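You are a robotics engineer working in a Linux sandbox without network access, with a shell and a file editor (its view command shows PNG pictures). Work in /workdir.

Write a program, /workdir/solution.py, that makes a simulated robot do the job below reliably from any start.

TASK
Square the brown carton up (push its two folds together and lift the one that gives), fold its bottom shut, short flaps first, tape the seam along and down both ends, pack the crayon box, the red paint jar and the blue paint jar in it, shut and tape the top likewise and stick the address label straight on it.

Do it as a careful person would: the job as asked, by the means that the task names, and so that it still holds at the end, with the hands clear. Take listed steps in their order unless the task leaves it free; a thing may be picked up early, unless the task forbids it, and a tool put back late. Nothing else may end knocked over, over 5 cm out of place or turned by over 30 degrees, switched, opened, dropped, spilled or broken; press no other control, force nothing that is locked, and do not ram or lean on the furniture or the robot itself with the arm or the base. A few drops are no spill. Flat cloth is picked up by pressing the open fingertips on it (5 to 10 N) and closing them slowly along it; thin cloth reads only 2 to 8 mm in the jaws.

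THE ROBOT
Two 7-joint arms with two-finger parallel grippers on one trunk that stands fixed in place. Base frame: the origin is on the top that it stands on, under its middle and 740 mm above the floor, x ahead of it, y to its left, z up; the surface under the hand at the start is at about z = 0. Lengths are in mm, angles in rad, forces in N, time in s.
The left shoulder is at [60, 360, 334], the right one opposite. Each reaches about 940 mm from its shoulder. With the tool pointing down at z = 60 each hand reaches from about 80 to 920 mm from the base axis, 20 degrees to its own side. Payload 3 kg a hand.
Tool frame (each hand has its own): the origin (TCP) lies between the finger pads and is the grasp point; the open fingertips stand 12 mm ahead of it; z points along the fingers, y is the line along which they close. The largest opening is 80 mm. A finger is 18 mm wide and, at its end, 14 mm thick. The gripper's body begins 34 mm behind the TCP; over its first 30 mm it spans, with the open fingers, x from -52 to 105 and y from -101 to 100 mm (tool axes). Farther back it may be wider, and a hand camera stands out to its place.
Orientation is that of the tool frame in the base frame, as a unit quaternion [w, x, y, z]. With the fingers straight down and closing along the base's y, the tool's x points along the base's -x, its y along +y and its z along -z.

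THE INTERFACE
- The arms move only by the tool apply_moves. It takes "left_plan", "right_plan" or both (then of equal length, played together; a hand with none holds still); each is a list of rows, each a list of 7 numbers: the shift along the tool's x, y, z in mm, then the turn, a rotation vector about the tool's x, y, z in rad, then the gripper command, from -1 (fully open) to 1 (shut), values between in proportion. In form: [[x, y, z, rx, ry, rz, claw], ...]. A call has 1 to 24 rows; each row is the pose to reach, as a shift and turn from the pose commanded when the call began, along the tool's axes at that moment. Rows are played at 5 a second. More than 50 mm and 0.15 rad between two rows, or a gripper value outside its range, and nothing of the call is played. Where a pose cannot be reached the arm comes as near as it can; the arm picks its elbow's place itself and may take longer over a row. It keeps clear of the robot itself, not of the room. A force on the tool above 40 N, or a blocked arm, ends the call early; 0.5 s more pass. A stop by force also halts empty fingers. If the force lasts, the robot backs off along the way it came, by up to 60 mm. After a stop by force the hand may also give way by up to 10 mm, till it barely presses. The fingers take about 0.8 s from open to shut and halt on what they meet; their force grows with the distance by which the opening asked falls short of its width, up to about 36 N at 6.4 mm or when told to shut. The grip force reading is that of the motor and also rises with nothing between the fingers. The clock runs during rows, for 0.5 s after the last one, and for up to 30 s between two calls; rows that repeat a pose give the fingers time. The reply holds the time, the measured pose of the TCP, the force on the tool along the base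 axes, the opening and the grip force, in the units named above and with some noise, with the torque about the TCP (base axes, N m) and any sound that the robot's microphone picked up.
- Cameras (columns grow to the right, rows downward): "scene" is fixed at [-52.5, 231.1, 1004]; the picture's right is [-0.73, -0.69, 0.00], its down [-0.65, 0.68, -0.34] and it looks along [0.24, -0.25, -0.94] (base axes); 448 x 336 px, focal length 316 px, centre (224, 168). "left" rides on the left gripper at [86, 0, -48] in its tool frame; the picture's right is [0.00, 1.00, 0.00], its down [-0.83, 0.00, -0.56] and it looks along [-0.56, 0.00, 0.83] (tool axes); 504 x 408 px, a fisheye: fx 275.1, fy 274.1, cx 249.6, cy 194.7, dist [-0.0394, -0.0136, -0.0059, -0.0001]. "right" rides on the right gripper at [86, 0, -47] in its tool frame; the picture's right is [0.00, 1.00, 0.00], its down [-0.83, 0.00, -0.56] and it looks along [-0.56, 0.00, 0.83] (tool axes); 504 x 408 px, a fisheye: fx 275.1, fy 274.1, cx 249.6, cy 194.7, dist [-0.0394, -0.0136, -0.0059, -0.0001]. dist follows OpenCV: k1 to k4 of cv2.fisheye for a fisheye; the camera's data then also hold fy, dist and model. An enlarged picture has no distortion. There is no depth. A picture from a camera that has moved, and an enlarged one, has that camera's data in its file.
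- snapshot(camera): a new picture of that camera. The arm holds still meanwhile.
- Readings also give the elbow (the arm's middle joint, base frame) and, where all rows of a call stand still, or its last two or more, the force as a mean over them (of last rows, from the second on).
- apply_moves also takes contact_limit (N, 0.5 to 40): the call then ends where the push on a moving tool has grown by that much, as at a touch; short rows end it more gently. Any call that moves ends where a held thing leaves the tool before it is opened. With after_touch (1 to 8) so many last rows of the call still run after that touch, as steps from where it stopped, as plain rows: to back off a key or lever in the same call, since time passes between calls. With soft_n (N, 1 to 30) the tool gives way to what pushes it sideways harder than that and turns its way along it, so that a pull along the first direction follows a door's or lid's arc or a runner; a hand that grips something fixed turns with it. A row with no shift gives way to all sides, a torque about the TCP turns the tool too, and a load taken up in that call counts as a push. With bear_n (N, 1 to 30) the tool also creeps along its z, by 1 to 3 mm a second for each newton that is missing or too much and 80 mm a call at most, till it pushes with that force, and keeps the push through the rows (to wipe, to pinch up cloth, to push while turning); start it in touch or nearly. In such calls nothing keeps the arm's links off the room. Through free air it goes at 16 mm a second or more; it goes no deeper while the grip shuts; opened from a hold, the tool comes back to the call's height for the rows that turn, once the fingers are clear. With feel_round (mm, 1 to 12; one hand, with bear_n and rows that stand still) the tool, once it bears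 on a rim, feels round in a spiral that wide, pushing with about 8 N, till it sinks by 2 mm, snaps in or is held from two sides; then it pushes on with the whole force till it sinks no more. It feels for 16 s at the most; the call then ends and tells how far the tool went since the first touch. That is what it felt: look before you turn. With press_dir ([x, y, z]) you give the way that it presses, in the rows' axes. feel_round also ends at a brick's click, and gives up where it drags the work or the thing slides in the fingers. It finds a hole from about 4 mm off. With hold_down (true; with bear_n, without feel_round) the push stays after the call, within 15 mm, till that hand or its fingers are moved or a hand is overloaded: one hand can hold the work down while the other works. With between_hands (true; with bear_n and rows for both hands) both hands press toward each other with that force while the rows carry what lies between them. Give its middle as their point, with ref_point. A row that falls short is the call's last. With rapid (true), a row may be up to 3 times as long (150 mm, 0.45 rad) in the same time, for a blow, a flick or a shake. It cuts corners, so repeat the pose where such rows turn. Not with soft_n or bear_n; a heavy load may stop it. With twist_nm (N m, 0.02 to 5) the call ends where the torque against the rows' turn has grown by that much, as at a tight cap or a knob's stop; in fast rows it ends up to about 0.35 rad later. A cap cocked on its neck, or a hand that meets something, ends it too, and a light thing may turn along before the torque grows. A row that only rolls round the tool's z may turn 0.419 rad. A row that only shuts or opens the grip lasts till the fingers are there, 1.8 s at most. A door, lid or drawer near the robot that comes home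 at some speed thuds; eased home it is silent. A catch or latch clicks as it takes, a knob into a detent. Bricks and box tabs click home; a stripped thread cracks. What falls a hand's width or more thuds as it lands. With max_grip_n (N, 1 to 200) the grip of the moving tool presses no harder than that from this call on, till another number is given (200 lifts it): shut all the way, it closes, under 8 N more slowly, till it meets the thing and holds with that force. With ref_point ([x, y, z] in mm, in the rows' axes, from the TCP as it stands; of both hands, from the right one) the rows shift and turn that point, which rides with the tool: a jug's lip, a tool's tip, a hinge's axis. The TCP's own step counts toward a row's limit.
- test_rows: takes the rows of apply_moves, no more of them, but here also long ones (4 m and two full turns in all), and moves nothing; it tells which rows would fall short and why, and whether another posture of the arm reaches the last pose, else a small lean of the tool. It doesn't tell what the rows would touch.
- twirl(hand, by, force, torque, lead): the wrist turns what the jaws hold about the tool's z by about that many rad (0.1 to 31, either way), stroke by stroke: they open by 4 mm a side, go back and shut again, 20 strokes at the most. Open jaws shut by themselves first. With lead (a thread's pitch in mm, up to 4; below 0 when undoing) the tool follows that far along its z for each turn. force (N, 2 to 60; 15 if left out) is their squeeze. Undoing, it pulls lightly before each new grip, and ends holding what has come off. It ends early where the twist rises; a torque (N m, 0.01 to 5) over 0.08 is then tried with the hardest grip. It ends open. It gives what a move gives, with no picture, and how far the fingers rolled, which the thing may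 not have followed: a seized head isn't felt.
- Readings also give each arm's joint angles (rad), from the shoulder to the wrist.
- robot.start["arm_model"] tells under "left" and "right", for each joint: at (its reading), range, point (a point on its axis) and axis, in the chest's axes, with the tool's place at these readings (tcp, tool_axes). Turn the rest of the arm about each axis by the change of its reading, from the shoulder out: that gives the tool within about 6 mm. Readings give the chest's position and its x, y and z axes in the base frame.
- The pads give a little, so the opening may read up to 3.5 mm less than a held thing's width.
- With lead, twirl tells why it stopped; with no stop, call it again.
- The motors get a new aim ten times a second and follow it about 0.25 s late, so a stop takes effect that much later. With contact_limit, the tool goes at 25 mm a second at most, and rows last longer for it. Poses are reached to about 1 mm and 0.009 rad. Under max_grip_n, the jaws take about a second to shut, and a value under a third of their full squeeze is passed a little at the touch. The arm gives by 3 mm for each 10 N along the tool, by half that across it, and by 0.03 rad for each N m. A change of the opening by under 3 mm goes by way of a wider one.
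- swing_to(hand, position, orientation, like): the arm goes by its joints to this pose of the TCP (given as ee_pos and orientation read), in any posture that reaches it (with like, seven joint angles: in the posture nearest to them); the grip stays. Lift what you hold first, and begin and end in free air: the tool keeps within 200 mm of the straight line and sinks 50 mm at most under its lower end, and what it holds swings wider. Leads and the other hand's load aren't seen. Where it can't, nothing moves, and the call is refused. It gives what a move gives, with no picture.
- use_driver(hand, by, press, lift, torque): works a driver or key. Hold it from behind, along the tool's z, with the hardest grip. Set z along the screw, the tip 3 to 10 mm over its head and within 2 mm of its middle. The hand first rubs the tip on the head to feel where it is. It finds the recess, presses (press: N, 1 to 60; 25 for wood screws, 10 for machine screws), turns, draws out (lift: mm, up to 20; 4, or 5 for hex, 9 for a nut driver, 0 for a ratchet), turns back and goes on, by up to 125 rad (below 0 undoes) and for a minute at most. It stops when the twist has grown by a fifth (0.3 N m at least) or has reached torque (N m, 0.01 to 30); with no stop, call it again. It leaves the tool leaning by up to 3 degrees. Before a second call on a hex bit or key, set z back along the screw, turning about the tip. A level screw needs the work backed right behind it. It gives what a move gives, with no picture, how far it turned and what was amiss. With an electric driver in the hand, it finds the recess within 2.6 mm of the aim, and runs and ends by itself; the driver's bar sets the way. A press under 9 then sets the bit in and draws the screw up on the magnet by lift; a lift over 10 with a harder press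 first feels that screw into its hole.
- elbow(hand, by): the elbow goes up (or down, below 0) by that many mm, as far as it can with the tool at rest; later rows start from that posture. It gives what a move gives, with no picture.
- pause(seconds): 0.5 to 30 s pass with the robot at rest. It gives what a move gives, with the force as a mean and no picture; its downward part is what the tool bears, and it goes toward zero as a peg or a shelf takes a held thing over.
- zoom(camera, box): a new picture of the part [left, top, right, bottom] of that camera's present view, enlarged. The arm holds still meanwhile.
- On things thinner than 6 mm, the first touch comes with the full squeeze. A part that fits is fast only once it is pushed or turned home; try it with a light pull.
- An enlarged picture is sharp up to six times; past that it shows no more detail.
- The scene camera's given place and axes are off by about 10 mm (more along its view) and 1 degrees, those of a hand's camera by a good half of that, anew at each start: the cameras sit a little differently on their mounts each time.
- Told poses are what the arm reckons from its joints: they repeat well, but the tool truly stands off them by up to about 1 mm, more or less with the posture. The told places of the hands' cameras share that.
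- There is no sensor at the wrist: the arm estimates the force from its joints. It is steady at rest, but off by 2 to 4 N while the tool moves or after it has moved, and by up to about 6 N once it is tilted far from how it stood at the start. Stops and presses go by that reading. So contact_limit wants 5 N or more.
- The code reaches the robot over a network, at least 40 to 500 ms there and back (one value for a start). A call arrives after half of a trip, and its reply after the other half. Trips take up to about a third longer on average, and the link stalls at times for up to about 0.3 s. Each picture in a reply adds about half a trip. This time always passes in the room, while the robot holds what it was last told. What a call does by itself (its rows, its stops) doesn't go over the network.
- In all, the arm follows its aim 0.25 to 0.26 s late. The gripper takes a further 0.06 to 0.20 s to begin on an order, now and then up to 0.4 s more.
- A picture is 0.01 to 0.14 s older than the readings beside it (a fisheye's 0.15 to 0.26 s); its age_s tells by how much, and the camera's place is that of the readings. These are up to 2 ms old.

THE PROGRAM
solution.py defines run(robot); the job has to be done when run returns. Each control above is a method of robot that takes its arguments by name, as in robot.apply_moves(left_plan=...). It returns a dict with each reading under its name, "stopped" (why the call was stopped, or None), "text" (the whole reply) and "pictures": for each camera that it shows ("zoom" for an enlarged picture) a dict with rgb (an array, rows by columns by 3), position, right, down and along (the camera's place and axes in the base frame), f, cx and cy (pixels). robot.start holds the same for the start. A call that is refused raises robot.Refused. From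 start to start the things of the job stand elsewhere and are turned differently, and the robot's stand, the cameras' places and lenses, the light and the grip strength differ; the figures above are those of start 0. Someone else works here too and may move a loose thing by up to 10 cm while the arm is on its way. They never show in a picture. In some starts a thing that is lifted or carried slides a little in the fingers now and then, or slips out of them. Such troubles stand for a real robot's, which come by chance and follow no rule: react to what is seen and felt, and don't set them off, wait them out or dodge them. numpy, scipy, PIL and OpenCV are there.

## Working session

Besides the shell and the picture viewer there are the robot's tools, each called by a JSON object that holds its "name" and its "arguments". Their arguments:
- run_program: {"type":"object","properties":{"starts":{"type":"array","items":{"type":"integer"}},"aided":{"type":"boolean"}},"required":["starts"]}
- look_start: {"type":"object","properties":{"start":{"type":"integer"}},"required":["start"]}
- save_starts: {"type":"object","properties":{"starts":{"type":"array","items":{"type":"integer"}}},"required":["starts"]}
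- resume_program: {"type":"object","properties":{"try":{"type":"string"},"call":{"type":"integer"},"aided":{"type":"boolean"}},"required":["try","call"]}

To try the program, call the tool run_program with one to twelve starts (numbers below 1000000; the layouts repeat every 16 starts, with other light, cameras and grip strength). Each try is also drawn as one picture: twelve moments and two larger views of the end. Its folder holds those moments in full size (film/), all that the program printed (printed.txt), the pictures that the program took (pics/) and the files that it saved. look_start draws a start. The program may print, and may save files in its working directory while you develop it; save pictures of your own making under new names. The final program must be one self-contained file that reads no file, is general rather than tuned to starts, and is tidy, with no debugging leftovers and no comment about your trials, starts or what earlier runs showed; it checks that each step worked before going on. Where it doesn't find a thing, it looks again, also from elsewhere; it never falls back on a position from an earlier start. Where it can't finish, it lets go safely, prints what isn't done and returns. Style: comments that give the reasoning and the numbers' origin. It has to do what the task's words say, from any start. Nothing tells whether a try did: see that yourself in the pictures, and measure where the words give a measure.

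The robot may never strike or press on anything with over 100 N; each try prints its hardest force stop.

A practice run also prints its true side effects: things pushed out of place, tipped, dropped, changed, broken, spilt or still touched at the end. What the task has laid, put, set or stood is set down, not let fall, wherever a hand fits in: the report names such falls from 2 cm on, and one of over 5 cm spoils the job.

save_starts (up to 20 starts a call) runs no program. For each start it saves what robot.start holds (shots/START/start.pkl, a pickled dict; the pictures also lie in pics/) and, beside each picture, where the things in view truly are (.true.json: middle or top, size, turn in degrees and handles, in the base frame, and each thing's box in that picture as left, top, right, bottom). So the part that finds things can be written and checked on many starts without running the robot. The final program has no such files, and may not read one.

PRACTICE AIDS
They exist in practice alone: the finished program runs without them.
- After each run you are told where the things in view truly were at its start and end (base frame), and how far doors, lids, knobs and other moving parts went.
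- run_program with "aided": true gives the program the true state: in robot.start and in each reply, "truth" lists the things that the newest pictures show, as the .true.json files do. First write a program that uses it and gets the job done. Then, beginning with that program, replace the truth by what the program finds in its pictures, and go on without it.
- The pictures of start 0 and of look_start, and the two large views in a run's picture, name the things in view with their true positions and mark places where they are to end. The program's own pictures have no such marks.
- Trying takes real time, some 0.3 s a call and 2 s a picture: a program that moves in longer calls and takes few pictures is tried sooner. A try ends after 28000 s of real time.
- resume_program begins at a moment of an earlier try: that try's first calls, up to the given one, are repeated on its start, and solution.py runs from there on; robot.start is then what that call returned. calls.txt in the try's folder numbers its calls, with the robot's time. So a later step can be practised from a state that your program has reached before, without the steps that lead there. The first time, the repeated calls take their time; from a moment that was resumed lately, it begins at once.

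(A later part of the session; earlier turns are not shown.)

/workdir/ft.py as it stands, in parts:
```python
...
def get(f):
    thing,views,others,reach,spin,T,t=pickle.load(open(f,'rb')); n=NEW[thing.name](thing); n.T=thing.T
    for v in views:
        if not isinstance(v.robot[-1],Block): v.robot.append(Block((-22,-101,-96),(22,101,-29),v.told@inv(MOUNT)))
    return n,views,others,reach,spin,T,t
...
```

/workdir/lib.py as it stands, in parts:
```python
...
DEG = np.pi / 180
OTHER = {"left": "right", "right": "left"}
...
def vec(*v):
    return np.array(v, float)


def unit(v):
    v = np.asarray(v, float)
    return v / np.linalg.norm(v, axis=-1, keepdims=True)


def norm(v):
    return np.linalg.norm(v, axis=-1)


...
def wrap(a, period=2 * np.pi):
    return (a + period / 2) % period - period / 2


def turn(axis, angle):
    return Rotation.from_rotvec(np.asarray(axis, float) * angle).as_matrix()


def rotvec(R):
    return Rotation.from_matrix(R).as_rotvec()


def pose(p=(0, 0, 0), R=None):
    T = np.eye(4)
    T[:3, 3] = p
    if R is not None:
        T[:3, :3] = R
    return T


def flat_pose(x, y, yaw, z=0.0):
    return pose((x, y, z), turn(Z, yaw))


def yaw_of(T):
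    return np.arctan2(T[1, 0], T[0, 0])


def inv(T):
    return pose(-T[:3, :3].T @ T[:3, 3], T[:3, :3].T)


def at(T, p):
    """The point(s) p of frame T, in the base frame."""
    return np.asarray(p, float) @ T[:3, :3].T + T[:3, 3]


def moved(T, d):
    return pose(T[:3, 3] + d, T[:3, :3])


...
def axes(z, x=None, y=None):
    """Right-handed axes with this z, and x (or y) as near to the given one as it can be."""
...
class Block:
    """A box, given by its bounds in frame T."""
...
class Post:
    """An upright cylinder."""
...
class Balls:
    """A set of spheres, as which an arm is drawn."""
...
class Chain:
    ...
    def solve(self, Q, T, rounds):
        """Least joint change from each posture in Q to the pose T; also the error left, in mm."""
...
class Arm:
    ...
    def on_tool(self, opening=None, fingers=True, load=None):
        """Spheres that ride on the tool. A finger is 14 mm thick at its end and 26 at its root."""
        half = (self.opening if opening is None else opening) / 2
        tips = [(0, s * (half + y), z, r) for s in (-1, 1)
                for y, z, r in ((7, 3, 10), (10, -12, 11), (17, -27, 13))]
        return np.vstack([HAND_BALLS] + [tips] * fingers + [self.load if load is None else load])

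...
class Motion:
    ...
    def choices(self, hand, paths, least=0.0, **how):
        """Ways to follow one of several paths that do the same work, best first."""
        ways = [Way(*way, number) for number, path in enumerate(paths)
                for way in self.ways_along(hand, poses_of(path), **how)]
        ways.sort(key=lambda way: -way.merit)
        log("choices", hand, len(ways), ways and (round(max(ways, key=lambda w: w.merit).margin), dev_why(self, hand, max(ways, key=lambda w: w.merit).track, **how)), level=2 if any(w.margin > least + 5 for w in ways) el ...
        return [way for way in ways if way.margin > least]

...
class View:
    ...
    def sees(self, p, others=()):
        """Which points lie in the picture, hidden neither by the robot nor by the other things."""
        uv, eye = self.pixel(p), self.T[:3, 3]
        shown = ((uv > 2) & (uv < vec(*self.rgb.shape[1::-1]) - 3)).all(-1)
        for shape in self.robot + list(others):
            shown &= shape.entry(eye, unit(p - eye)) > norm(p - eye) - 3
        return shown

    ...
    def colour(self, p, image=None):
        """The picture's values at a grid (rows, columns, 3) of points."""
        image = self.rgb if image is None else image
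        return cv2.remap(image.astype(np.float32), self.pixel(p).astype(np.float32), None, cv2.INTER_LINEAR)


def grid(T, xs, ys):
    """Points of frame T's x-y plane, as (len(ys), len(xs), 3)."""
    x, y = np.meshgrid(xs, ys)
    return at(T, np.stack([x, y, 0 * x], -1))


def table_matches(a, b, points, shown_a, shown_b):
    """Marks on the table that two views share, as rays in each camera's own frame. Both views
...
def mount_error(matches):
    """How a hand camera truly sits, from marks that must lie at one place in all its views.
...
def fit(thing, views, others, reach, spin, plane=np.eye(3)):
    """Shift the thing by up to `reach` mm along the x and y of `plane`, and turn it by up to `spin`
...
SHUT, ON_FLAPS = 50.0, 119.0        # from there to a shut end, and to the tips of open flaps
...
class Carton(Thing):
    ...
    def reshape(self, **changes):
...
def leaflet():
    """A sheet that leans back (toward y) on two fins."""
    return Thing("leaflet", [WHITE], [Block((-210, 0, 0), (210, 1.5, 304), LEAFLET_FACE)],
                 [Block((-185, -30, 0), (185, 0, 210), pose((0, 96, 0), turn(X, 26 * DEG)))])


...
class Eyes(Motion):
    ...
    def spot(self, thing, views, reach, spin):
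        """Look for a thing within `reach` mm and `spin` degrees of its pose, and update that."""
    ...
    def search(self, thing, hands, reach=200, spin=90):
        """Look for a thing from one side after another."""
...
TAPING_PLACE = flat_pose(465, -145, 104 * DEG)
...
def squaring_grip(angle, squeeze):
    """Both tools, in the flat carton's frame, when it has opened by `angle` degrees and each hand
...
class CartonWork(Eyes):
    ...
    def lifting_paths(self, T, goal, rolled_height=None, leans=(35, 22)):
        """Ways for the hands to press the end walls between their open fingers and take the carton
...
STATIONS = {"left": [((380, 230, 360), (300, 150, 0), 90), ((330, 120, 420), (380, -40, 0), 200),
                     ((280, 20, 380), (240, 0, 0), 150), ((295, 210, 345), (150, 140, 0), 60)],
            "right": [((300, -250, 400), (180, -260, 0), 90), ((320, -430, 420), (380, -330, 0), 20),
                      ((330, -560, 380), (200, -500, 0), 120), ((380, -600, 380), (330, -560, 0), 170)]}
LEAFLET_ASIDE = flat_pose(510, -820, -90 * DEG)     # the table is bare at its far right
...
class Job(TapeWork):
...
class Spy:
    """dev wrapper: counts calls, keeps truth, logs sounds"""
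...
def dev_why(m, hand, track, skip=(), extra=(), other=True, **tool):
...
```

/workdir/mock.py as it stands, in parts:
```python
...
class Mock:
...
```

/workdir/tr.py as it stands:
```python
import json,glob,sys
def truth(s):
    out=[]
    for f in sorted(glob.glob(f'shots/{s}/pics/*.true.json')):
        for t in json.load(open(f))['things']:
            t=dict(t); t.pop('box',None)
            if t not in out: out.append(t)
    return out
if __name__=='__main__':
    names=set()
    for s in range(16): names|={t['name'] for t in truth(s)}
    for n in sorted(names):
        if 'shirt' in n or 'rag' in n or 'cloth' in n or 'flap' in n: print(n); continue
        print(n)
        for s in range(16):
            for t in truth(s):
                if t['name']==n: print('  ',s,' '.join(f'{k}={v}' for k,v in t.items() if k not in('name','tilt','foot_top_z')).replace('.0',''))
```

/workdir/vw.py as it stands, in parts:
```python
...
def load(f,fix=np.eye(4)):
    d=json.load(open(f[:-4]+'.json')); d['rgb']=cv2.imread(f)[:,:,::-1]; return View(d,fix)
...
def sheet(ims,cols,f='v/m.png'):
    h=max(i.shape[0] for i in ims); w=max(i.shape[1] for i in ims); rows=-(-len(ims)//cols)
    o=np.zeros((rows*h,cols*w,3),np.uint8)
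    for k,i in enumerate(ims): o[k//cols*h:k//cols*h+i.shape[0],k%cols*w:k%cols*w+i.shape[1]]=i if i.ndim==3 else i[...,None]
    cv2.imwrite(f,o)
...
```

View /workdir/v/m.png

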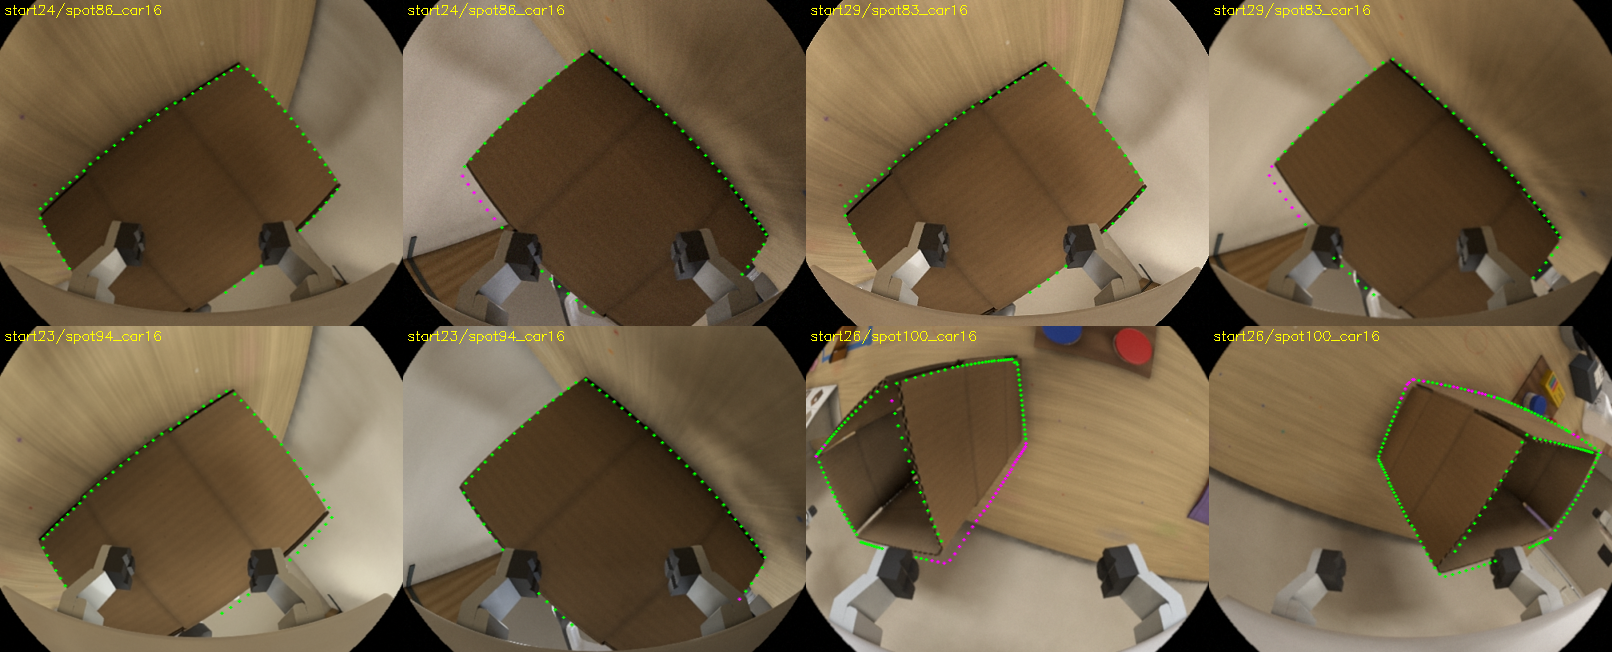

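```bash
cd /workdir && cat ft.py; cat > wa.py <<'E'
import glob,pickle,re,sys
from ft import *
for d in sorted(glob.glob('runs/054_*')):
  for f in sorted(glob.glob(d+'/spot*_car*.pkl'),key=lambda f:int(re.search(r'spot(\d+)',f)[1])):
    thing,views,others,reach,spin,T,t=get(f)
    if t and 'now' in t and thing.shape['walls']==77 and 'mid' in t and d[-2:] in sys.argv[1:]:
        o=f"{f[14:24]} {[round(v) for k,v in sorted(t['now'].items()) if 'wall' in k]}"
        for w in (69,72,75,78,81):
            thing.reshape(walls=w); T,s=fit(thing,views,others,reach,spin); e=at(inv(T),t['mid'])
            o+=f" | {w} {s:.2f} {e[0]:.0f},{e[1]:.0f},{wrap(t['yaw']-yaw_of(T)/DEG,90):.1f}"
        print(o)
E
time (python3 wa.py 16 18 20 22 23 & python3 wa.py 24 25 26 29; wait)
```

```text
import sys,pickle,os
os.environ['OMP_NUM_THREADS']='1'
from vw import *
from multiprocessing import Pool
NEW={'carton':lambda t:Carton(**t.shape),'leaflet':lambda t:leaflet(),'tape gun':lambda t:tape_gun(),'label':lambda t:label(),'goods board':lambda t:goods_board(),'crayon box':lambda t:crayon_box(),'red paint jar':lambda t:jar(t.name,RED),'blue paint jar':lambda t:jar(t.name,BLUE)}
MOUNT=pose((86,0,-47.5),axes(vec(-.56,0,.83),x=Y))
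def get(f):
    thing,views,others,reach,spin,T,t=pickle.load(open(f,'rb')); n=NEW[thing.name](thing); n.T=thing.T
    for v in views:
        if not isinstance(v.robot[-1],Block): v.robot.append(Block((-22,-101,-96),(22,101,-29),v.told@inv(MOUNT)))
    return n,views,others,reach,spin,T,t
def one(f):
    cv2.setNumThreads(1)
    thing,views,others,reach,spin,T0,t=get(f); t0=time.time()
    T,s=fit(thing,views,others,reach,spin); dt=time.time()-t0
    e=''
    if t:
        flat=thing.name=='carton' and thing.shape['walls']<10
        e=at(inv(T),t.get('mid',t['centre']))+X*70*flat
        if thing.name=='carton' and not flat and 'mid' not in t:
            e[0]-=70*np.cos(thing.shape['walls']*DEG)
            if abs(e[1])>40: e[1]-=(2+70*np.sin(thing.shape['walls']*DEG))*np.sign(e[1])
        e=f"{e[0]:.0f},{e[1]:.0f},{wrap(t['yaw']-yaw_of(T)/DEG,90):.1f}"
    rng=np.random.default_rng(0); false=(0,0,0); wide=[]
    for k in range(N):
        thing.T=moved(T,level(rng.uniform(0,6.3))*rng.uniform(30,100))@flat_pose(0,0,rng.uniform(-.3,.3))
        F,sf=fit(thing,views,others,16,6*DEG*bool(spin)); false=max(false,(round(sf,2),round(gap(F,T)[0]),round(gap(F,T)[1]/DEG))) if gap(F,T)[0]>5 or gap(F,T)[1]>.05 else false
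        if k<NW:
            F,sf=fit(thing,views,others,130,45*DEG*bool(spin))
            if gap(F,T)[0]>5: wide.append(f'{gap(F,T)[0]:.0f}@{sf:.2f}')
    return f"{f.split('/')[1][9:]}/{f.split('/')[2][4:-4]} {s:.2f} e{e} f{false[0]:.2f}/{false[1]}/{false[2]} {' '.join(wide)}"
if __name__=='__main__':
    N,NW=int(sys.argv[1]),int(sys.argv[2])
    fs=sorted(sys.argv[3:],key=lambda f:(f.split('/')[1],int(f.split('spot')[1].split('_')[0])))
    print(' | '.join(Pool(2).map(one,fs,1)))
24/spot86_ [103, 77, 77] | 69 0.66 8,-2,5.1 | 72 0.71 5,-2,4.9 | 75 0.67 3,-1,3.3 | 78 0.82 1,-1,2.4 | 81 0.92 -2,-1,0.2
24/spot99_ [109, 71, 71] | 69 0.92 -4,-1,1.0 | 72 0.94 -1,-0,1.0 | 75 0.82 -0,1,1.6 | 78 0.68 0,3,3.1 | 81 0.62 3,3,3.5
25/spot85_ [103, 77, 77] | 69 0.65 8,0,5.3 | 72 0.67 6,-1,2.0 | 75 0.66 3,-0,0.9 | 78 0.92 1,0,-0.4 | 81 0.91 -2,1,-0.7
26/spot87_ [103, 77, 77] | 69 0.36 -9,-3,-0.6 | 72 0.38 -8,-4,-2.3 | 75 0.69 2,-2,3.0 | 78 0.69 1,-2,3.3 | 81 0.88 -3,-4,-0.3
26/spot100 [109, 71, 71] | 69 0.73 0,1,-0.4 | 72 0.80 2,-1,1.2 | 75 0.64 3,3,1.5 | 78 0.57 4,6,0.6 | 81 0.48 13,-3,0.5
29/spot83_ [103, 77, 77] | 69 0.60 7,-1,6.5 | 72 0.61 4,0,6.0 | 75 0.66 3,-0,3.7 | 78 0.64 2,-1,2.8 | 81 0.92 -2,-2,-0.4
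29/spot96_ [111, 69, 69] | 69 0.94 -2,0,1.7 | 72 0.82 -2,2,1.3 | 75 0.73 0,2,1.9 | 78 0.66 3,1,2.2 | 81 0.52 6,3,0.7
29/spot106 [94, 86, 86] | 69 0.41 3,6,0.2 | 72 0.42 -0,-1,3.8 | 75 0.65 2,-1,1.9 | 78 0.73 1,1,0.4 | 81 0.59 0,-0,-0.3
16/spot82_ [102, 78, 78] | 69 0.63 10,-2,4.4 | 72 0.66 6,-1,4.7 | 75 0.66 5,-1,3.9 | 78 0.92 2,-1,0.7 | 81 0.92 -0,-0,0.0
16/spot95_ [106, 74, 74] | 69 0.76 -5,-0,0.2 | 72 0.97 -1,-0,0.2 | 75 0.98 1,0,0.6 | 78 0.95 1,1,0.3 | 81 0.72 2,5,1.6
18/spot83_ [108, 72, 72] | 69 0.65 2,-1,1.8 | 72 0.93 1,-1,0.1 | 75 0.93 -2,-1,-0.8 | 78 0.75 -6,1,0.2 | 81 0.72 -8,-0,-0.9
18/spot96_ [104, 76, 76] | 69 0.69 -8,0,0.3 | 72 0.86 -5,1,-0.3 | 75 0.98 -1,1,-0.7 | 78 0.82 -2,2,-0.7 | 81 0.71 -0,3,-1.0
20/spot87_ [106, 74, 74] | 69 0.67 6,-2,3.0 | 72 0.92 2,-0,0.8 | 75 0.91 -0,0,0.4 | 78 0.92 -2,0,-1.3 | 81 0.85 -6,-0,-0.1
20/spot100 [105, 75, 75] | 69 0.67 -7,0,2.0 | 72 0.94 -4,1,1.0 | 75 0.98 -2,1,0.6 | 78 0.94 -1,2,0.5 | 81 0.69 -0,4,0.5
22/spot85_ [102, 78, 78] | 69 0.62 11,-2,4.8 | 72 0.64 8,-2,4.8 | 75 0.65 4,-0,4.5 | 78 0.87 3,-1,2.0 | 81 0.92 -0,-1,0.0
22/spot97_ [108, 72, 72] | 69 0.88 -5,-2,0.3 | 72 0.92 -1,-2,-0.1 | 75 0.86 1,-3,0.5 | 78 0.67 4,-4,0.7 | 81 0.71 7,-2,1.6
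23/spot94_ [107, 73, 73] | 69 0.65 5,-0,1.4 | 72 0.93 4,-0,0.3 | 75 0.92 1,0,-1.3 | 78 0.92 0,1,-1.2 | 81 0.85 -2,0,-0.7
23/spot107 [103, 77, 77] | 69 0.60 -8,2,-0.6 | 72 0.86 -3,-1,0.5 | 75 0.97 0,0,0.2 | 78 0.98 1,0,0.2 | 81 0.92 1,2,0.1
real	0m26.001s
user	0m42.697s
sys	0m2.953s
```

```bash
cd /workdir && for d in runs/054_* runs/053_*; do echo -n "${d:9} "; awk '/STEP 2/{f=1} /STEP 3/{f=0} f&&/spot carton/{printf "%s %s %s | ", $7,$8,$9}' $d/log.txt | cut -c1-150; echo; done; cat > s15.py <<'E'
from mock import *
import lib; lib.log=lambda *a,**k:None
j=Job(Spy(Mock(1))); j.leaflet.T=LEAFLET_ASIDE; j.things=[j.leaflet]
for a in j.arm.values(): a.opening=50
for yaw in (-112,-105,-98,-90,-82,-75,-68):
    T=flat_pose(478,-250,yaw*DEG); o=f'{yaw}'
    ap=lambda h,mm,up: moved(T@squaring_grip(2,-mm)[h],Z*up)
    for h in OTHER:
        w=j.choices(h,[[ap(h,8,110),ap(h,8,2)]+[T@squaring_grip(a,0)[h] for a in (40,80,110,132)]],-99,fingers=False,other=False)
        o+=f' | {h} '+(f'{w[0].margin:.0f} {dev_why(j,h,w[0].track,fingers=False,other=False)}' if w else '-')
    j.carton.reshape(quarters=-1,walls=77); U=T@flat_pose(-55,0,np.pi)
    for h in OTHER:
        w=j.choices(h,j.lifting_paths(U,TAPING_PLACE,ON_FLAPS)[h],-99,other=False)
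        o+=f' | roll {h} '+(f'{w[0].margin:.0f} {dev_why(j,h,w[0].track,other=False)}' if w else '-')
    print(o)
E
python3 s15.py
```

```text
start16 [93.0 -243.0] -106.8 | [473.2 -248.8] -91.6 | [473.0 -250.2] -92.2 | 

start17 [98.5 -241.0] -73.2 | [466.5 -243.5] -98.3 | [466.5 -243.5] -98.3 | [467.8 -244.8] -98.2 | [467.8 -244.8] -98.2 | [467.5 -244.8] -98.3 | [467.5 -244.5

start18 [144.0 -203.8] -105.6 | [471.5 -248.0] -92.9 | [474.2 -247.8] -92.9 | 

start20 [111.5 -234.8] -90.1 | [473.0 -247.2] -92.6 | [473.0 -247.0] -92.5 | 

start21 [109.8 -235.2] -90.1 | [474.2 -249.0] -91.6 | [474.5 -249.5] -91.9 | 

start22 [111.2 -236.0] -89.3 | [474.0 -246.8] -91.7 | [473.0 -248.0] -92.2 | 

start23 [124.5 -155.0] -88.3 | [475.5 -215.5] -91.8 | [475.8 -246.5] -90.8 | [477.5 -248.2] -90.8 | 

start24 [111.5 -234.8] -89.8 | [473.2 -248.2] -91.9 | [474.0 -248.0] -92.3 | 

start25 [75.5 -249.0] -87.5 | [471.7 -244.0] -93.6 | [472.7 -245.2] -93.6 | 

start26 [96.3 -251.0] -86.4 | [472.5 -246.8] -93.1 | [473.2 -252.0] -92.5 | 

start28 [111.2 -234.8] -89.8 | [474.0 -247.2] -91.2 | [475.0 -249.5] -91.3 | 

start29 [121.7 -205.0] -94.8 | [472.2 -246.8] -92.6 | [472.5 -247.0] -93.0 | 

start10 [96.0 -252.0] -86.4 | [474.3 -248.3] -92.3 | [475.8 -249.0] -92.3 | 

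start3 [182.0 -188.8] -60.9 | [474.5 -251.0] -90.2 | [474.0 -252.0] -90.8 | 

-112 | left 30 table@(5, 43)/15 | right 27 joint@(0, 3)/18 | roll left 35 joint@(3, 5)/24 | roll right 10 joint@(6, 3)/24
-105 | left 30 table@(5, 43)/15 | right 36 joint@(0, 3)/18 | roll left 51 joint@(0, 6)/24 | roll right 14 joint@(6, 3)/24
-98 | left 30 table@(5, 43)/15 | right 31 joint@(11, 6)/18 | roll left 53 table@(20, 38)/24 | roll right 19 table@(0, 43)/24
-90 | left 30 table@(5, 43)/15 | right 37 joint@(10, 3)/18 | roll left 26 frame0@(3, 5)/24 | roll right 18 table@(0, 43)/24
-82 | left 30 table@(5, 43)/15 | right 41 joint@(11, 3)/18 | roll left 24 frame0@(3, 5)/24 | roll right 18 table@(0, 43)/24
-75 | left 30 table@(5, 43)/15 | right 44 joint@(11, 3)/18 | roll left 19 joint@(20, 1)/24 | roll right 13 table@(0, 38)/24
-68 | left 30 table@(5, 43)/15 | right 47 table@(4, 39)/18 | roll left 20 joint@(20, 1)/24 | roll right -11 leaflet@(0, 16)/24
```

```bash
cd /workdir && for d in runs/054_*; do echo -n "${d:14} "; grep -h calibrated $d/log.txt | cut -d' ' -f3- | tr '\n' ' '; echo; done; grep -h " spot " runs/054_start26/log.txt | cut -c1-110 | head -30; cat vw.py
```

```text
16 right [-1.71 4.00 2.23] [0.37 0.07 -0.00] 364 (60 40 39 63 46 81) left [-2.32 1.89 -0.54] [0.04 0.12 0.24] 451 (85 64 89 74 43 53) 
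17 right [4.18 -2.51 4.19] [-0.14 0.53 0.42] 281 (43 20 26 51 47 65) left [4.32 2.83 -4.53] [0.40 0.17 -0.08] 406 (68 61 111 90 62 57) 
18 right [1.50 -4.19 8.50] [0.14 -0.03 0.43] 326 (50 31 30 46 29 83) left [1.75 2.76 6.39] [-0.42 0.05 0.16] 446 (77 84 106 90 67 87) 
20 right [-2.22 3.04 9.16] [-0.26 -0.31 0.12] 368 (63 31 37 51 45 88) left [1.88 6.84 11.4] [-0.12 0.28 -0.14] 251 (55 44 62 52 44 44) 
21 right [1.56 1.69 1.04] [0.00 -0.44 -0.13] 252 (54 22 22 51 39 71) left [4.31 6.60 3.94] [0.16 -0.16 -0.40] 327 (62 53 95 71 72 65) 
22 right [6.54 -5.81 -2.52] [0.04 0.26 -0.14] 370 (62 34 34 50 46 82) left [-3.05 -0.57 7.72] [0.42 -0.21 -0.41] 241 (52 51 54 55 50 32) 
23 right [0.40 2.55 0.90] [0.52 0.56 0.61] 273 (51 24 24 50 37 74) left [4.90 -0.03 -7.25] [0.07 0.06 -0.43] 434 (77 72 85 81 48 57) 
24 right [-0.66 -0.18 8.18] [-0.12 0.22 0.42] 193 (43 23 21 33 33 57) left [-1.60 -1.27 -5.74] [-0.05 0.34 -0.03] 421 (81 61 110 78 65 64) 
25 right [0.60 -2.95 -8.98] [0.13 -0.21 -0.27] 309 (76 35 38 48 41 89) left [4.59 -2.20 2.44] [-0.10 0.34 -0.31] 345 (58 37 93 77 50 38) 
26 right [-5.53 1.40 -3.66] [0.31 -0.06 -0.53] 175 (50 25 29 45 37 64) left [-0.43 5.12 13.7] [-0.18 -0.17 0.40] 341 (68 59 85 83 57 68) 
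28 right [1.08 -4.79 11.1] [0.19 0.52 0.09] 262 (49 28 19 33 31 67) left [-1.01 2.00 2.06] [0.10 0.38 -0.10] 351 (69 57 86 84 51 49) 
29 right [6.89 -0.52 -5.72] [0.35 0.12 -0.37] 223 (50 32 27 61 42 59) left [0.81 -0.87 -3.00] [-0.14 0.15 -0.78] 388 (85 71 108 91 82 60) 
#33 spot leaflet 150 sup 0.88 [513.1 -177.1] -97.1 moved 12.5 ERR [-1.25 0.77] 0.08 z 133.0 tilt 0
#33 spot carton 180 sup 0.87 [99.3 -252.0] -86.3 moved 72.7 ERR [-1.32 -2.63] 0.28 z 2.00 tilt 0
#33 spot tape gun 160 sup 0.79 [175.9 -543.3] 16.1 moved 6.74 ERR [-4.21 -0.57] -0.13 z 29.0 tilt 0
#33 spot label 110 sup 0.98 [7.41 149.7] -15.3 moved 24.8 ERR [-0.20 -0.82] 0.32 z 75.0 tilt 0
#33 spot crayon box 230 sup 0.99 [213.2 36.8] 2.30 moved 127.7 ERR [0.89 1.16] 1.70 z 17.0 tilt 0
#33 spot red paint jar 230 sup 0.99 [300.7 83.9] 0.00 moved 37.3 ERR [-0.73 0.13] 1.00 z 26.0 tilt 0
#33 spot blue paint jar 230 sup 0.99 [301.2 -5.28] 0.00 moved 125.6 ERR [-0.20 -0.72] 1.00 z 26.0 tilt 0
#33 spot goods board 80 sup 0.97 [256.2 38.2] 90.7 moved 15.5 ERR [-0.21 0.20] 0.31 z 3.00 tilt 0
#39 spot leaflet 16 sup 0.75 [517.4 -175.6] -96.3 moved 4.55 ERR [0.76 -3.31] -0.68 z 133.0 tilt 0
#45 spot leaflet 16 sup 0.73 [509.2 -817.2] -90.5 moved 2.92 ERR [4.84 -2.21] 0.49 z 133.0 tilt 0
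#49 spot carton 16 sup 0.97 [96.3 -251.0] -86.4 moved 3.16 ERR [-0.13 0.15] 0.40 z 2.00 tilt 0
#56 spot carton 16 sup 0.98 [472.5 -246.8] -93.1 moved 6.39 ERR [1.16 -0.25] -0.88 z 2.00 tilt 0
#62 spot carton 16 sup 0.98 [473.2 -252.0] -92.5 moved 5.30 ERR [-4.05 -0.50] -1.48 z 2.00 tilt 0
#87 spot carton 16 sup 0.70 [472.7 -199.1] 84.2 moved 3.61 ERR [1.78 -2.17] 2.77 z 2.00 tilt 0
#100 spot carton 16 sup 0.65 [476.0 -144.5] 116.6 moved 11.0 ERR [3.58 6.03] 0.38 z 119.0 tilt 90
#111 spot carton 16 sup 0.74 [471.5 -145.0] 114.3 moved 4.53 ERR [3.01 3.03] 0.73 z 119.0 tilt 90
#125 spot tape gun 16 sup 0.79 [169.2 -547.0] 16.0 moved 7.70 ERR [3.29 1.16] 0.02 z 29.0 tilt 0
#141 spot carton 16 sup 0.85 [472.7 -145.0] 109.9 moved 1.25 ERR [2.95 0.79] 0.07 z 119.0 tilt 90
#180 spot tape gun 16 sup 0.84 [250.5 -552.0] 9.42 moved 2.02 ERR [2.61 0.53] 0.58 z 29.0 tilt 0
#202 spot carton 16 sup 0.59 [479.7 -152.8] 115.5 moved 10.4 ERR [2.85 -2.74] 1.50 z 119.0 tilt 90
#202 spot carton 130 sup 0.87 [482.2 -147.5] 119.3 moved 9.82 ERR [-0.70 1.82] -2.26 z 119.0 tilt 90
#206 spot carton 16 sup 0.81 [480.0 -152.0] 116.1 moved 5.03 ERR [2.25 -2.22] 0.89 z 119.0 tilt 90
#220 spot carton 16 sup 0.84 [420.5 -279.3] 114.6 moved 8.48 ERR [-8.63 -1.52] -0.56 z 145.0 tilt 180
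#233 spot carton 16 sup 0.70 [419.5 -303.0] 114.5 moved 1.12 ERR [0.50 -1.32] -0.48 z 50.0 tilt 90
#244 spot carton 16 sup 0.83 [417.0 -295.2] 114.0 moved 8.14 ERR [-6.47 -0.40] -0.01 z 50.0 tilt 90
#253 spot crayon box 16 sup 0.97 [214.9 37.1] 3.94 moved 1.77 ERR [-0.84 1.00] 0.06 z 17.0 tilt 0
#258 spot carton 16 sup 0.81 [420.2 -301.5] 114.5 moved 7.04 ERR [0.77 0.48] -0.49 z 50.0 tilt 90
#264 spot crayon box 16 sup 0.55 [429.2 -339.2] 110.9 moved 6.50 ERR [2.13 -0.58] -0.87 z 18.0 tilt 0
#264 spot crayon box 130 sup 0.55 [429.2 -339.2] 111.0 moved 6.55 ERR [2.16 -0.60] -0.96 z 18.0 tilt 0
#268 spot crayon box 200 sup 0.53 [428.4 -339.5] 109.9 moved 6.82 ERR [2.12 -1.44] 0.14 z 18.0 tilt 0
from lib import *
import json,glob,time
def load(f,fix=np.eye(4)):
    d=json.load(open(f[:-4]+'.json')); d['rgb']=cv2.imread(f)[:,:,::-1]; return View(d,fix)
def ortho(v,T,x0,x1,y0,y1,s,step=10):
    xs=np.arange(x0,x1,1/s); ys=np.arange(y1,y0,-1/s)
    im=v.colour(grid(T,xs,ys)).clip(0,255).astype(np.uint8)[:,:,::-1].copy(); o=im.copy()
    if step:
        for x in range(int(np.ceil(x0/step))*step,int(x1),step):
            u=int(round((x-x0)*s)); cv2.line(o,(u,0),(u,9999),(0,255,0),1)
        for y in range(int(np.ceil(y0/step))*step,int(y1),step):
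            u=int(round((y1-y)*s)); cv2.line(o,(0,u),(9999,u),(0,255,0),1)
        im=cv2.addWeighted(im,.75,o,.25,0)
        for x in range(int(np.ceil(x0/step))*step,int(x1),step): cv2.putText(im,str(x),(int((x-x0)*s)+1,10),0,.35,(255,255,255))
        for y in range(int(np.ceil(y0/step))*step,int(y1),step): cv2.putText(im,str(y),(0,int((y1-y)*s)-1),0,.35,(255,255,255))
    return im
def sheet(ims,cols,f='v/m.png'):
    h=max(i.shape[0] for i in ims); w=max(i.shape[1] for i in ims); rows=-(-len(ims)//cols)
    o=np.zeros((rows*h,cols*w,3),np.uint8)
    for k,i in enumerate(ims): o[k//cols*h:k//cols*h+i.shape[0],k%cols*w:k%cols*w+i.shape[1]]=i if i.ndim==3 else i[...,None]
    cv2.imwrite(f,o)
def draw(v,things,s=1.0,others=()):
    im=cv2.resize(v.rgb[:,:,::-1],None,fx=s,fy=s,interpolation=cv2.INTER_CUBIC)
    for t in things:
        o=Outline(t,v,[u for u in list(things)+list(others) if u is not t])
        if not len(o.points): continue
        for p,c in zip(v.pixel(o.points),np.max([o.contrast(np.eye(4)[None],d)[0] for d in (2,2+t.size()/80)],0)):
            cv2.circle(im,tuple((((p+.5)*s-.5)*16).round().astype(int)),16,(0,255,0) if c>.5 else (255,0,255),-1,cv2.LINE_AA,4)
    return im
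```

```bash
cd /workdir && ls runs/054_start26/pics | head -20 | tr '\n' ' '; cat runs/054_start26/pics/$(ls runs/054_start26/pics | grep json | head -1); cat > ca.py <<'E'
import sys,pickle,os
os.environ['OMP_NUM_THREADS']='1'
from vw import *
from mock import Mock
MOUNT=pose((86,0,-47.5),axes(vec(-.56,0,.83),x=Y))
J=Job(Mock(1))
def matches(d,hand):
    fs=sorted(glob.glob(f'{d}/pics/*_{hand}.png')); fs=[f for f in fs if '/000_' not in f][:4]
    views=[load(f) for f in fs]
    for v in views:
        Tt=v.told@inv(MOUNT); b=J.arm[hand].on_tool(80)
        v.robot=J.frame+[Block((-22,-101,-96),(22,101,-29),Tt),Balls(at(Tt,b[:,:3]),b[:,3])]+[Post((60,s*360),75,0,400) for s in (1,-1)]
    middle=np.mean([t for _,t,_ in STATIONS[hand]],0); points=grid(pose(middle),np.arange(-250,300.),np.arange(-300,300.))
    shown={v:v.sees(points[::5,::5]).repeat(5,0).repeat(5,1) for v in views}
    return [(a,b,*table_matches(a,b,points,shown[a],shown[b])) for a,b in itertools.combinations(views,2)],points,views
def parts(M,fix):
    out=[]
    for k,(a,b,*rays) in enumerate(M):
        P,S=[],[]
        for v,own in zip((a,b),rays):
            T=v.told@fix; r=own@T[:3,:3].T; S.append(r[:,:2]/r[:,2:]); P.append(T[:2,3]-T[2,3]*S[-1])
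        d=P[0]-P[1]; w=unit(S[0]-S[1])
        out.append(np.column_stack([P[0],d[:,0]*w[:,1]-d[:,1]*w[:,0],-(d*w).sum(1)/norm(S[0]-S[1]),0*d[:,0]+k]))
    return np.vstack(out)
if __name__=='__main__':
    ims=[]
    for s in sys.argv[1:]:
        M,points,views=matches(f'runs/054_start{s}','right'); fix,n=mount_error(M); R=parts(M,fix)
        print(s,fix[:3,3],rotvec(fix[:3,:3])/DEG,n,len(R))
        for k in range(6): print('  ',k,np.percentile(R[R[:,4]==k,2],[20,50,80]),np.percentile(R[R[:,4]==k,3],[20,50,80]))
        for c,sc in ((2,1.5),(3,6)):
            im=views[1].colour(points).astype(np.uint8)[:,:,::-1].copy()
            for r in R:
                t=float(np.clip(r[c]/sc,-1,1)); cv2.circle(im,tuple((r[:2]-points[0,0,:2]).astype(int)),3,(255*max(-t,0),255*(1-abs(t)),255*max(t,0)),-1)
            ims.append(cv2.resize(im,None,fx=.7,fy=.7))
    sheet(ims,4)
E
python3 ca.py 26 16
```

```text
000_left.json 000_left.png 000_right.json 000_right.png 000_scene.json 000_scene.png 005_right.json 005_right.png 010_right.json 010_right.png 014_right.json 014_right.png 017_right.json 017_right.png 023_left.json 023_left.png 030_left.json 030_left.png 035_left.json 035_left.png {"position": [575.6, 5.0, 343.0], "right": [0.0009, 1.0, -0.0005], "down": [0.8263, -0.0005, 0.5633], "along": [0.5633, -0.0008, -0.8263], "f": 275.1, "cx": 249.6, "cy": 194.7, "fy": 274.1, "dist": [-0.0394, -0.0136, -0.0059, -0.0001], "model": "fisheye", "age_s": 0.175}26 [-6.    1.7  -3.82] [ 0.35  0.02 -0.5 ] 175 251
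   0 [-1.1  -0.54  0.02] [-9.62  1.86 27.3 ]
   1 [-0.01  0.31  1.44] [-4.75  3.08  8.2 ]
   2 [-1.08  0.27  1.26] [-5.35 -3.87  6.12]
   3 [-0.43  0.38  0.69] [ 1.76 11.7  18.65]
   4 [-2.1  -0.51 -0.13] [-0.29  1.83 10.12]
   5 [-1.38 -0.17  0.56] [-6.28  9.48 51.01]
16 [-1.68  4.07  2.25] [ 0.38  0.06 -0.  ] 358 325
   0 [-0.48 -0.04  0.47] [-0.69  1.02 14.6 ]
   1 [-0.66 -0.07  0.62] [-0.09  3.12 11.16]
   2 [-0.27  0.19  2.5 ] [-0.4  -0.01  6.91]
   3 [-0.36 -0.12  0.08] [ 0.36 11.01 53.88]
   4 [-0.53  0.01  0.45] [-0.34  1.16  9.3 ]
   5 [-0.31  0.08  0.67] [-0.8  10.26 55.19]
```

View /workdir/v/m.png

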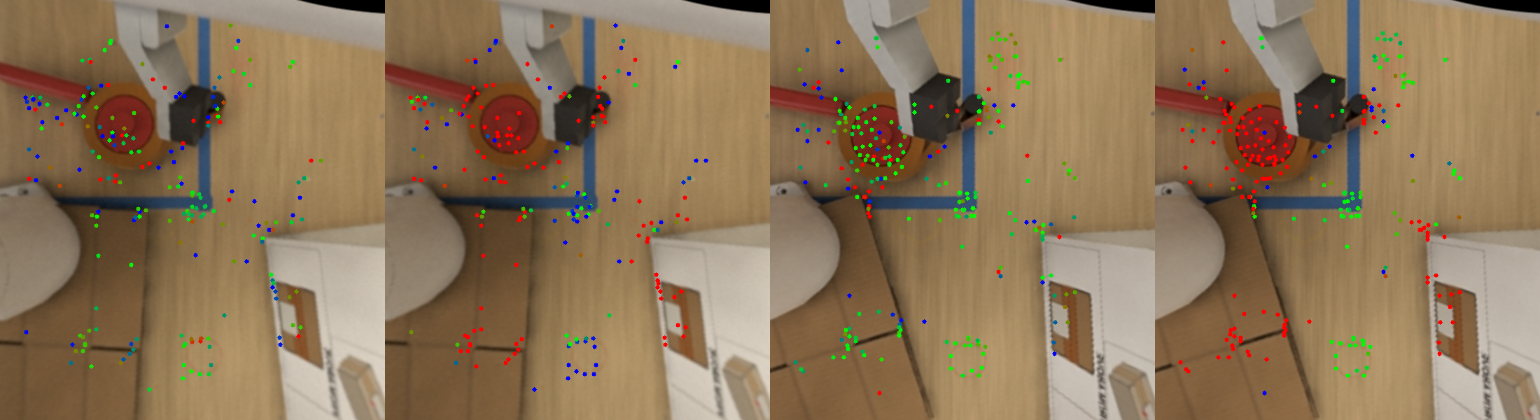

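```bash
cd /workdir && cat > cb.py <<'E'
from ca import *
from multiprocessing import Pool
def mount2(matches, random):
    def mismatch(x):
        fix, parts = pose(x[:3], turn(x[3:], DEG)), []
        for a, b, *rays in matches:
            places, slopes = [], []
            for view, own in zip((a, b), rays):
                T = view.told @ fix
                ray = own @ T[:3, :3].T
                slopes.append(ray[:, :2] / ray[:, 2:])
                places.append(T[:2, 3] - T[2, 3] * slopes[-1])
            d, way = places[0] - places[1], unit(slopes[1] - slopes[0])
            parts.append([d[:, 0] * way[:, 1] - d[:, 1] * way[:, 0], (d * way).sum(1)])
        return np.hstack(parts)
    spread = vec(5, 5, 5, 0.6, 0.6, 0.6)
    def refine(x):
        for scale in (3, 2, 1.5, 1, 0.7, 0.5, 0.5, 0.5, .5):
            r = mismatch(x)
            J = np.stack([(mismatch(x + 0.01 * s) - r) / 0.01 for s in np.diag(spread)], -1)
            weight = (1 / scale / (1 + np.cumsum((r / scale) ** 2, 0))).ravel()
            A = J.reshape(-1, 6) * weight[:, None]
            x = x - spread * np.linalg.solve(A.T @ A + np.eye(6), A.T @ (weight * r.ravel()) + x / spread)
        return x
    def agreement(x):
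        return np.exp(-np.cumsum((mismatch(x) / 0.7) ** 2, 0)).sum()
    xs = [refine(x) for x in random.normal(0, spread, (20, 6))]
    sc = np.array([agreement(x) for x in xs])
    return xs[sc.argmax()], sc.max(), (sc > sc.max() * .97).sum(), agreement
def one(a):
    d,h=a; cv2.setNumThreads(1)
    M,_,_=matches(d,h); fix,n=mount_error(M); t=time.time(); x,s,k,ag=mount2(M,np.random.default_rng(0)); x0=np.r_[fix[:3,3],rotvec(fix[:3,:3])/DEG]
    return f'{d[14:]} {h[0]} {ag(x0):.0f}->{s:.0f}/{sum(len(m[2]) for m in M)} k{k} d{np.round(x-x0,1)} {time.time()-t:.1f}s'
if __name__=='__main__': print('\n'.join(Pool(2).map(one,[(d,h) for d in sorted(glob.glob('runs/054_*')) for h in OTHER])))
E
python3 cb.py
```

```text
16 l 338->342/408 k17 d[ 0.1 -0.2 -0.3 -0.  -0.   0. ] 0.2s
16 r 287->287/325 k14 d[-0.3  0.  -0.1  0.   0.  -0. ] 0.2s
17 l 313->330/449 k7 d[-0.4  0.1 -0.9  0.   0.1 -0. ] 0.2s
17 r 221->224/243 k11 d[-0.5 -0.2  0.1 -0.   0.1 -0. ] 0.2s
18 l 327->347/511 k11 d[-0.5 -0.  -0.5 -0.   0.1 -0. ] 0.3s
18 r 276->276/276 k10 d[-0.  -0.1 -0.1 -0.   0.  -0. ] 0.2s
20 l 187->190/298 k8 d[-0.3  0.2  0.2  0.   0.  -0. ] 0.2s
20 r 299->299/309 k15 d[-0.2  0.   0.   0.   0.  -0. ] 0.2s
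21 l 257->279/417 k8 d[ 0.2  0.6 -0.7  0.1 -0.1  0. ] 0.3s
21 r 194->194/255 k8 d[-0.3  0.1  0.   0.   0.  -0. ] 0.2s
22 l 189->189/295 k8 d[-0.2  0.3 -0.   0.1  0.  -0. ] 0.2s
22 r 286->288/302 k9 d[-0.2  0.   0.  -0.   0.   0. ] 0.2s
23 l 341->345/422 k5 d[-0.1  0.  -0.4  0.   0.  -0. ] 0.3s
23 r 209->211/259 k11 d[-0.3  0.1  0.2  0.   0.  -0. ] 0.2s
24 l 315->326/462 k11 d[-0.2  0.5 -0.7  0.1 -0.  -0. ] 0.2s
24 r 143->145/208 k8 d[-0.7 -0.3  0.1 -0.   0.1 -0. ] 0.2s
25 l 280->283/353 k10 d[-0.1 -0.3 -0.1 -0.   0.   0. ] 0.2s
25 r 255->269/327 k3 d[ 0.3 -0.8 -1.9 -0.   0.   0.1] 0.2s
26 l 274->285/418 k11 d[ 0.4  0.4 -0.5  0.  -0.1  0. ] 0.2s
26 r 131->145/251 k2 d[ 1.6 -1.2 -2.6 -0.1 -0.1  0.1] 0.2s
28 l 274->275/395 k12 d[-0.2 -0.  -0.5  0.   0.  -0. ] 0.2s
28 r 212->213/229 k9 d[-0.2 -0.1  0.  -0.   0.   0. ] 0.2s
29 l 318->332/497 k7 d[ 0.1 -0.2 -1.  -0.   0.   0. ] 0.2s
29 r 178->206/272 k3 d[-2.6 -1.8 -0.9 -0.3  0.4 -0. ] 0.2s
```

```bash
cd /workdir && sed -i 's/(20, 6))/(200, 6))/' cb.py && python3 cb.py | grep " r "
```

```text
16 r 287->287/325 k157 d[-0.3  0.  -0.1  0.   0.  -0. ] 2.2s
17 r 221->224/243 k97 d[-0.4 -0.2  0.  -0.   0.  -0. ] 2.1s
18 r 276->276/276 k109 d[-0.  -0.1 -0.  -0.  -0.  -0. ] 2.1s
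20 r 299->299/309 k154 d[-0.2  0.   0.   0.   0.  -0. ] 2.1s
21 r 194->194/255 k105 d[ 0.   0.2  0.1  0.  -0.   0. ] 2.1s
22 r 286->288/302 k104 d[-0.3  0.1  0.1  0.   0.  -0. ] 2.1s
23 r 209->211/259 k118 d[-0.4  0.2  0.4  0.   0.  -0. ] 2.1s
24 r 143->145/208 k75 d[-0.7 -0.1  0.2 -0.   0.1 -0. ] 2.0s
25 r 255->269/327 k53 d[ 0.2 -0.9 -2.  -0.   0.   0.1] 2.1s
26 r 131->150/251 k14 d[-1.  -0.8 -3.7  0.   0.2  0.2] 2.1s
28 r 212->213/229 k106 d[-0.1 -0.1  0.1 -0.   0.   0. ] 2.1s
29 r 178->206/272 k30 d[-2.7 -2.  -0.8 -0.3  0.4 -0.1] 2.0s
```

```bash
cd /workdir && python3 lg.py 054_start26 2 0 17 | grep -e swing -e rows -e refused | cut -c1-130; cat > cc.py <<'E'
from cb import *
ims=[]
for s in sys.argv[1:]:
    M,points,views=matches(f'runs/054_start{s}','right'); x,sc,k,ag=mount2(M,np.random.default_rng(0)); fix=pose(x[:3],turn(x[3:],DEG)); R=parts(M,fix); print(s,x,sc)
    for k in range(6):
        r=R[(R[:,4]==k)&(np.abs(R[:,2])<2.5)]; t=r[np.abs(r[:,3])<6]
        print('  ',k,len(r),np.percentile(r[:,2],[20,50,80]),len(t),np.percentile(t[:,3],[20,50,80]) if len(t) else '')
    for drop in range(4):
        m=[q for q in M if views[drop] not in q[:2]]; x2,sc2,k,ag2=mount2(m,np.random.default_rng(0)); print('  drop',drop,x2,round(ag2(x)),round(sc2),sum(len(q[2]) for q in m))
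    ims+=[cv2.resize(v.rgb[:,:,::-1],None,fx=.7,fy=.7) for v in views]
sheet(ims,4)
E
python3 cc.py 26
```

```text
1 s0 rows left t 1.00 [661.5 4.90 350.1] err [-0.20 -0.30 0.10] 0.00 F [0.60 1.40 -1.00] w 80.1 q [0.46 0.48 0.09 1.36 -0.04 1.31 
1 s0 rows right t 1.00 [491.4 -496.9 350.0] err [-0.20 0.10 0.00] 0.00 F [1.30 0.20 2.00] w 80.1 q [-0.31 -0.30 0.00 2.35 0.00 1.0
2 s0 swing right [424.8 -351.7 324.9] q [-0.04 -0.27 0.01 2.34 0.10 1.50 -0.04] off 0.00 None
3 s0 swing right [317.0 -251.2 304.1] q [0.23 -0.21 0.03 2.40 0.18 1.81 0.22] off 0.01 None
6 s0 swing right [347.2 -343.7 313.7] q [-0.18 -0.32 -0.03 2.48 0.35 1.72 0.30] off 0.01 None
7 s0 swing right [346.7 -451.1 329.4] q [-0.59 -0.44 -0.07 2.56 0.52 1.61 0.38] off 0.02 None
10 s0 swing right [339.3 -525.6 290.3] q [-0.33 -0.14 0.04 2.38 -0.37 1.69 -0.78] off 0.00 None
13 s0 swing right [376.2 -547.6 298.1] q [-0.25 -0.48 -0.06 2.67 -0.63 1.11 -1.41] off 0.01 None
16 s0 swing left [550.3 130.8 316.3] q [0.30 0.23 0.09 1.77 0.13 1.53 0.34] off 0.06 None
17 s0 swing left [404.3 212.0 307.2] q [0.18 -0.02 0.03 2.18 0.34 1.76 0.09] off 0.06 None
26 [-6.97  0.92 -7.51  0.38  0.24 -0.35] 150.2210331595046
   0 46 [-1.05 -0.52  0.06] 19 [-4.93 -3.65  4.92]
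   1 19 [-0.46 -0.04  0.1 ] 10 [-3.2  -2.52  1.23]
   2 23 [-0.49  0.27  0.82] 16 [-3.98 -2.83 -1.48]
   3 39 [-0.53  0.03  0.27] 14 [0.65 1.23 1.94]
   4 32 [-0.62 -0.19  0.04] 21 [-0.8  -0.2   0.64]
   5 48 [-0.37  0.23  0.66] 21 [-3.14 -1.66  2.64]
  drop 0 [-5.56  0.6  -7.2   0.3   0.19  0.13] 100 110 148
  drop 1 [ -6.36  -0.39 -10.92   0.29   0.01  -0.51] 60 71 117
  drop 2 [ -2.92  -1.67 -12.1    0.2   -0.18  -0.09] 68 84 118
  drop 3 [ -3.55  -1.87 -11.23   0.25  -0.18  -0.35] 72 91 119
```

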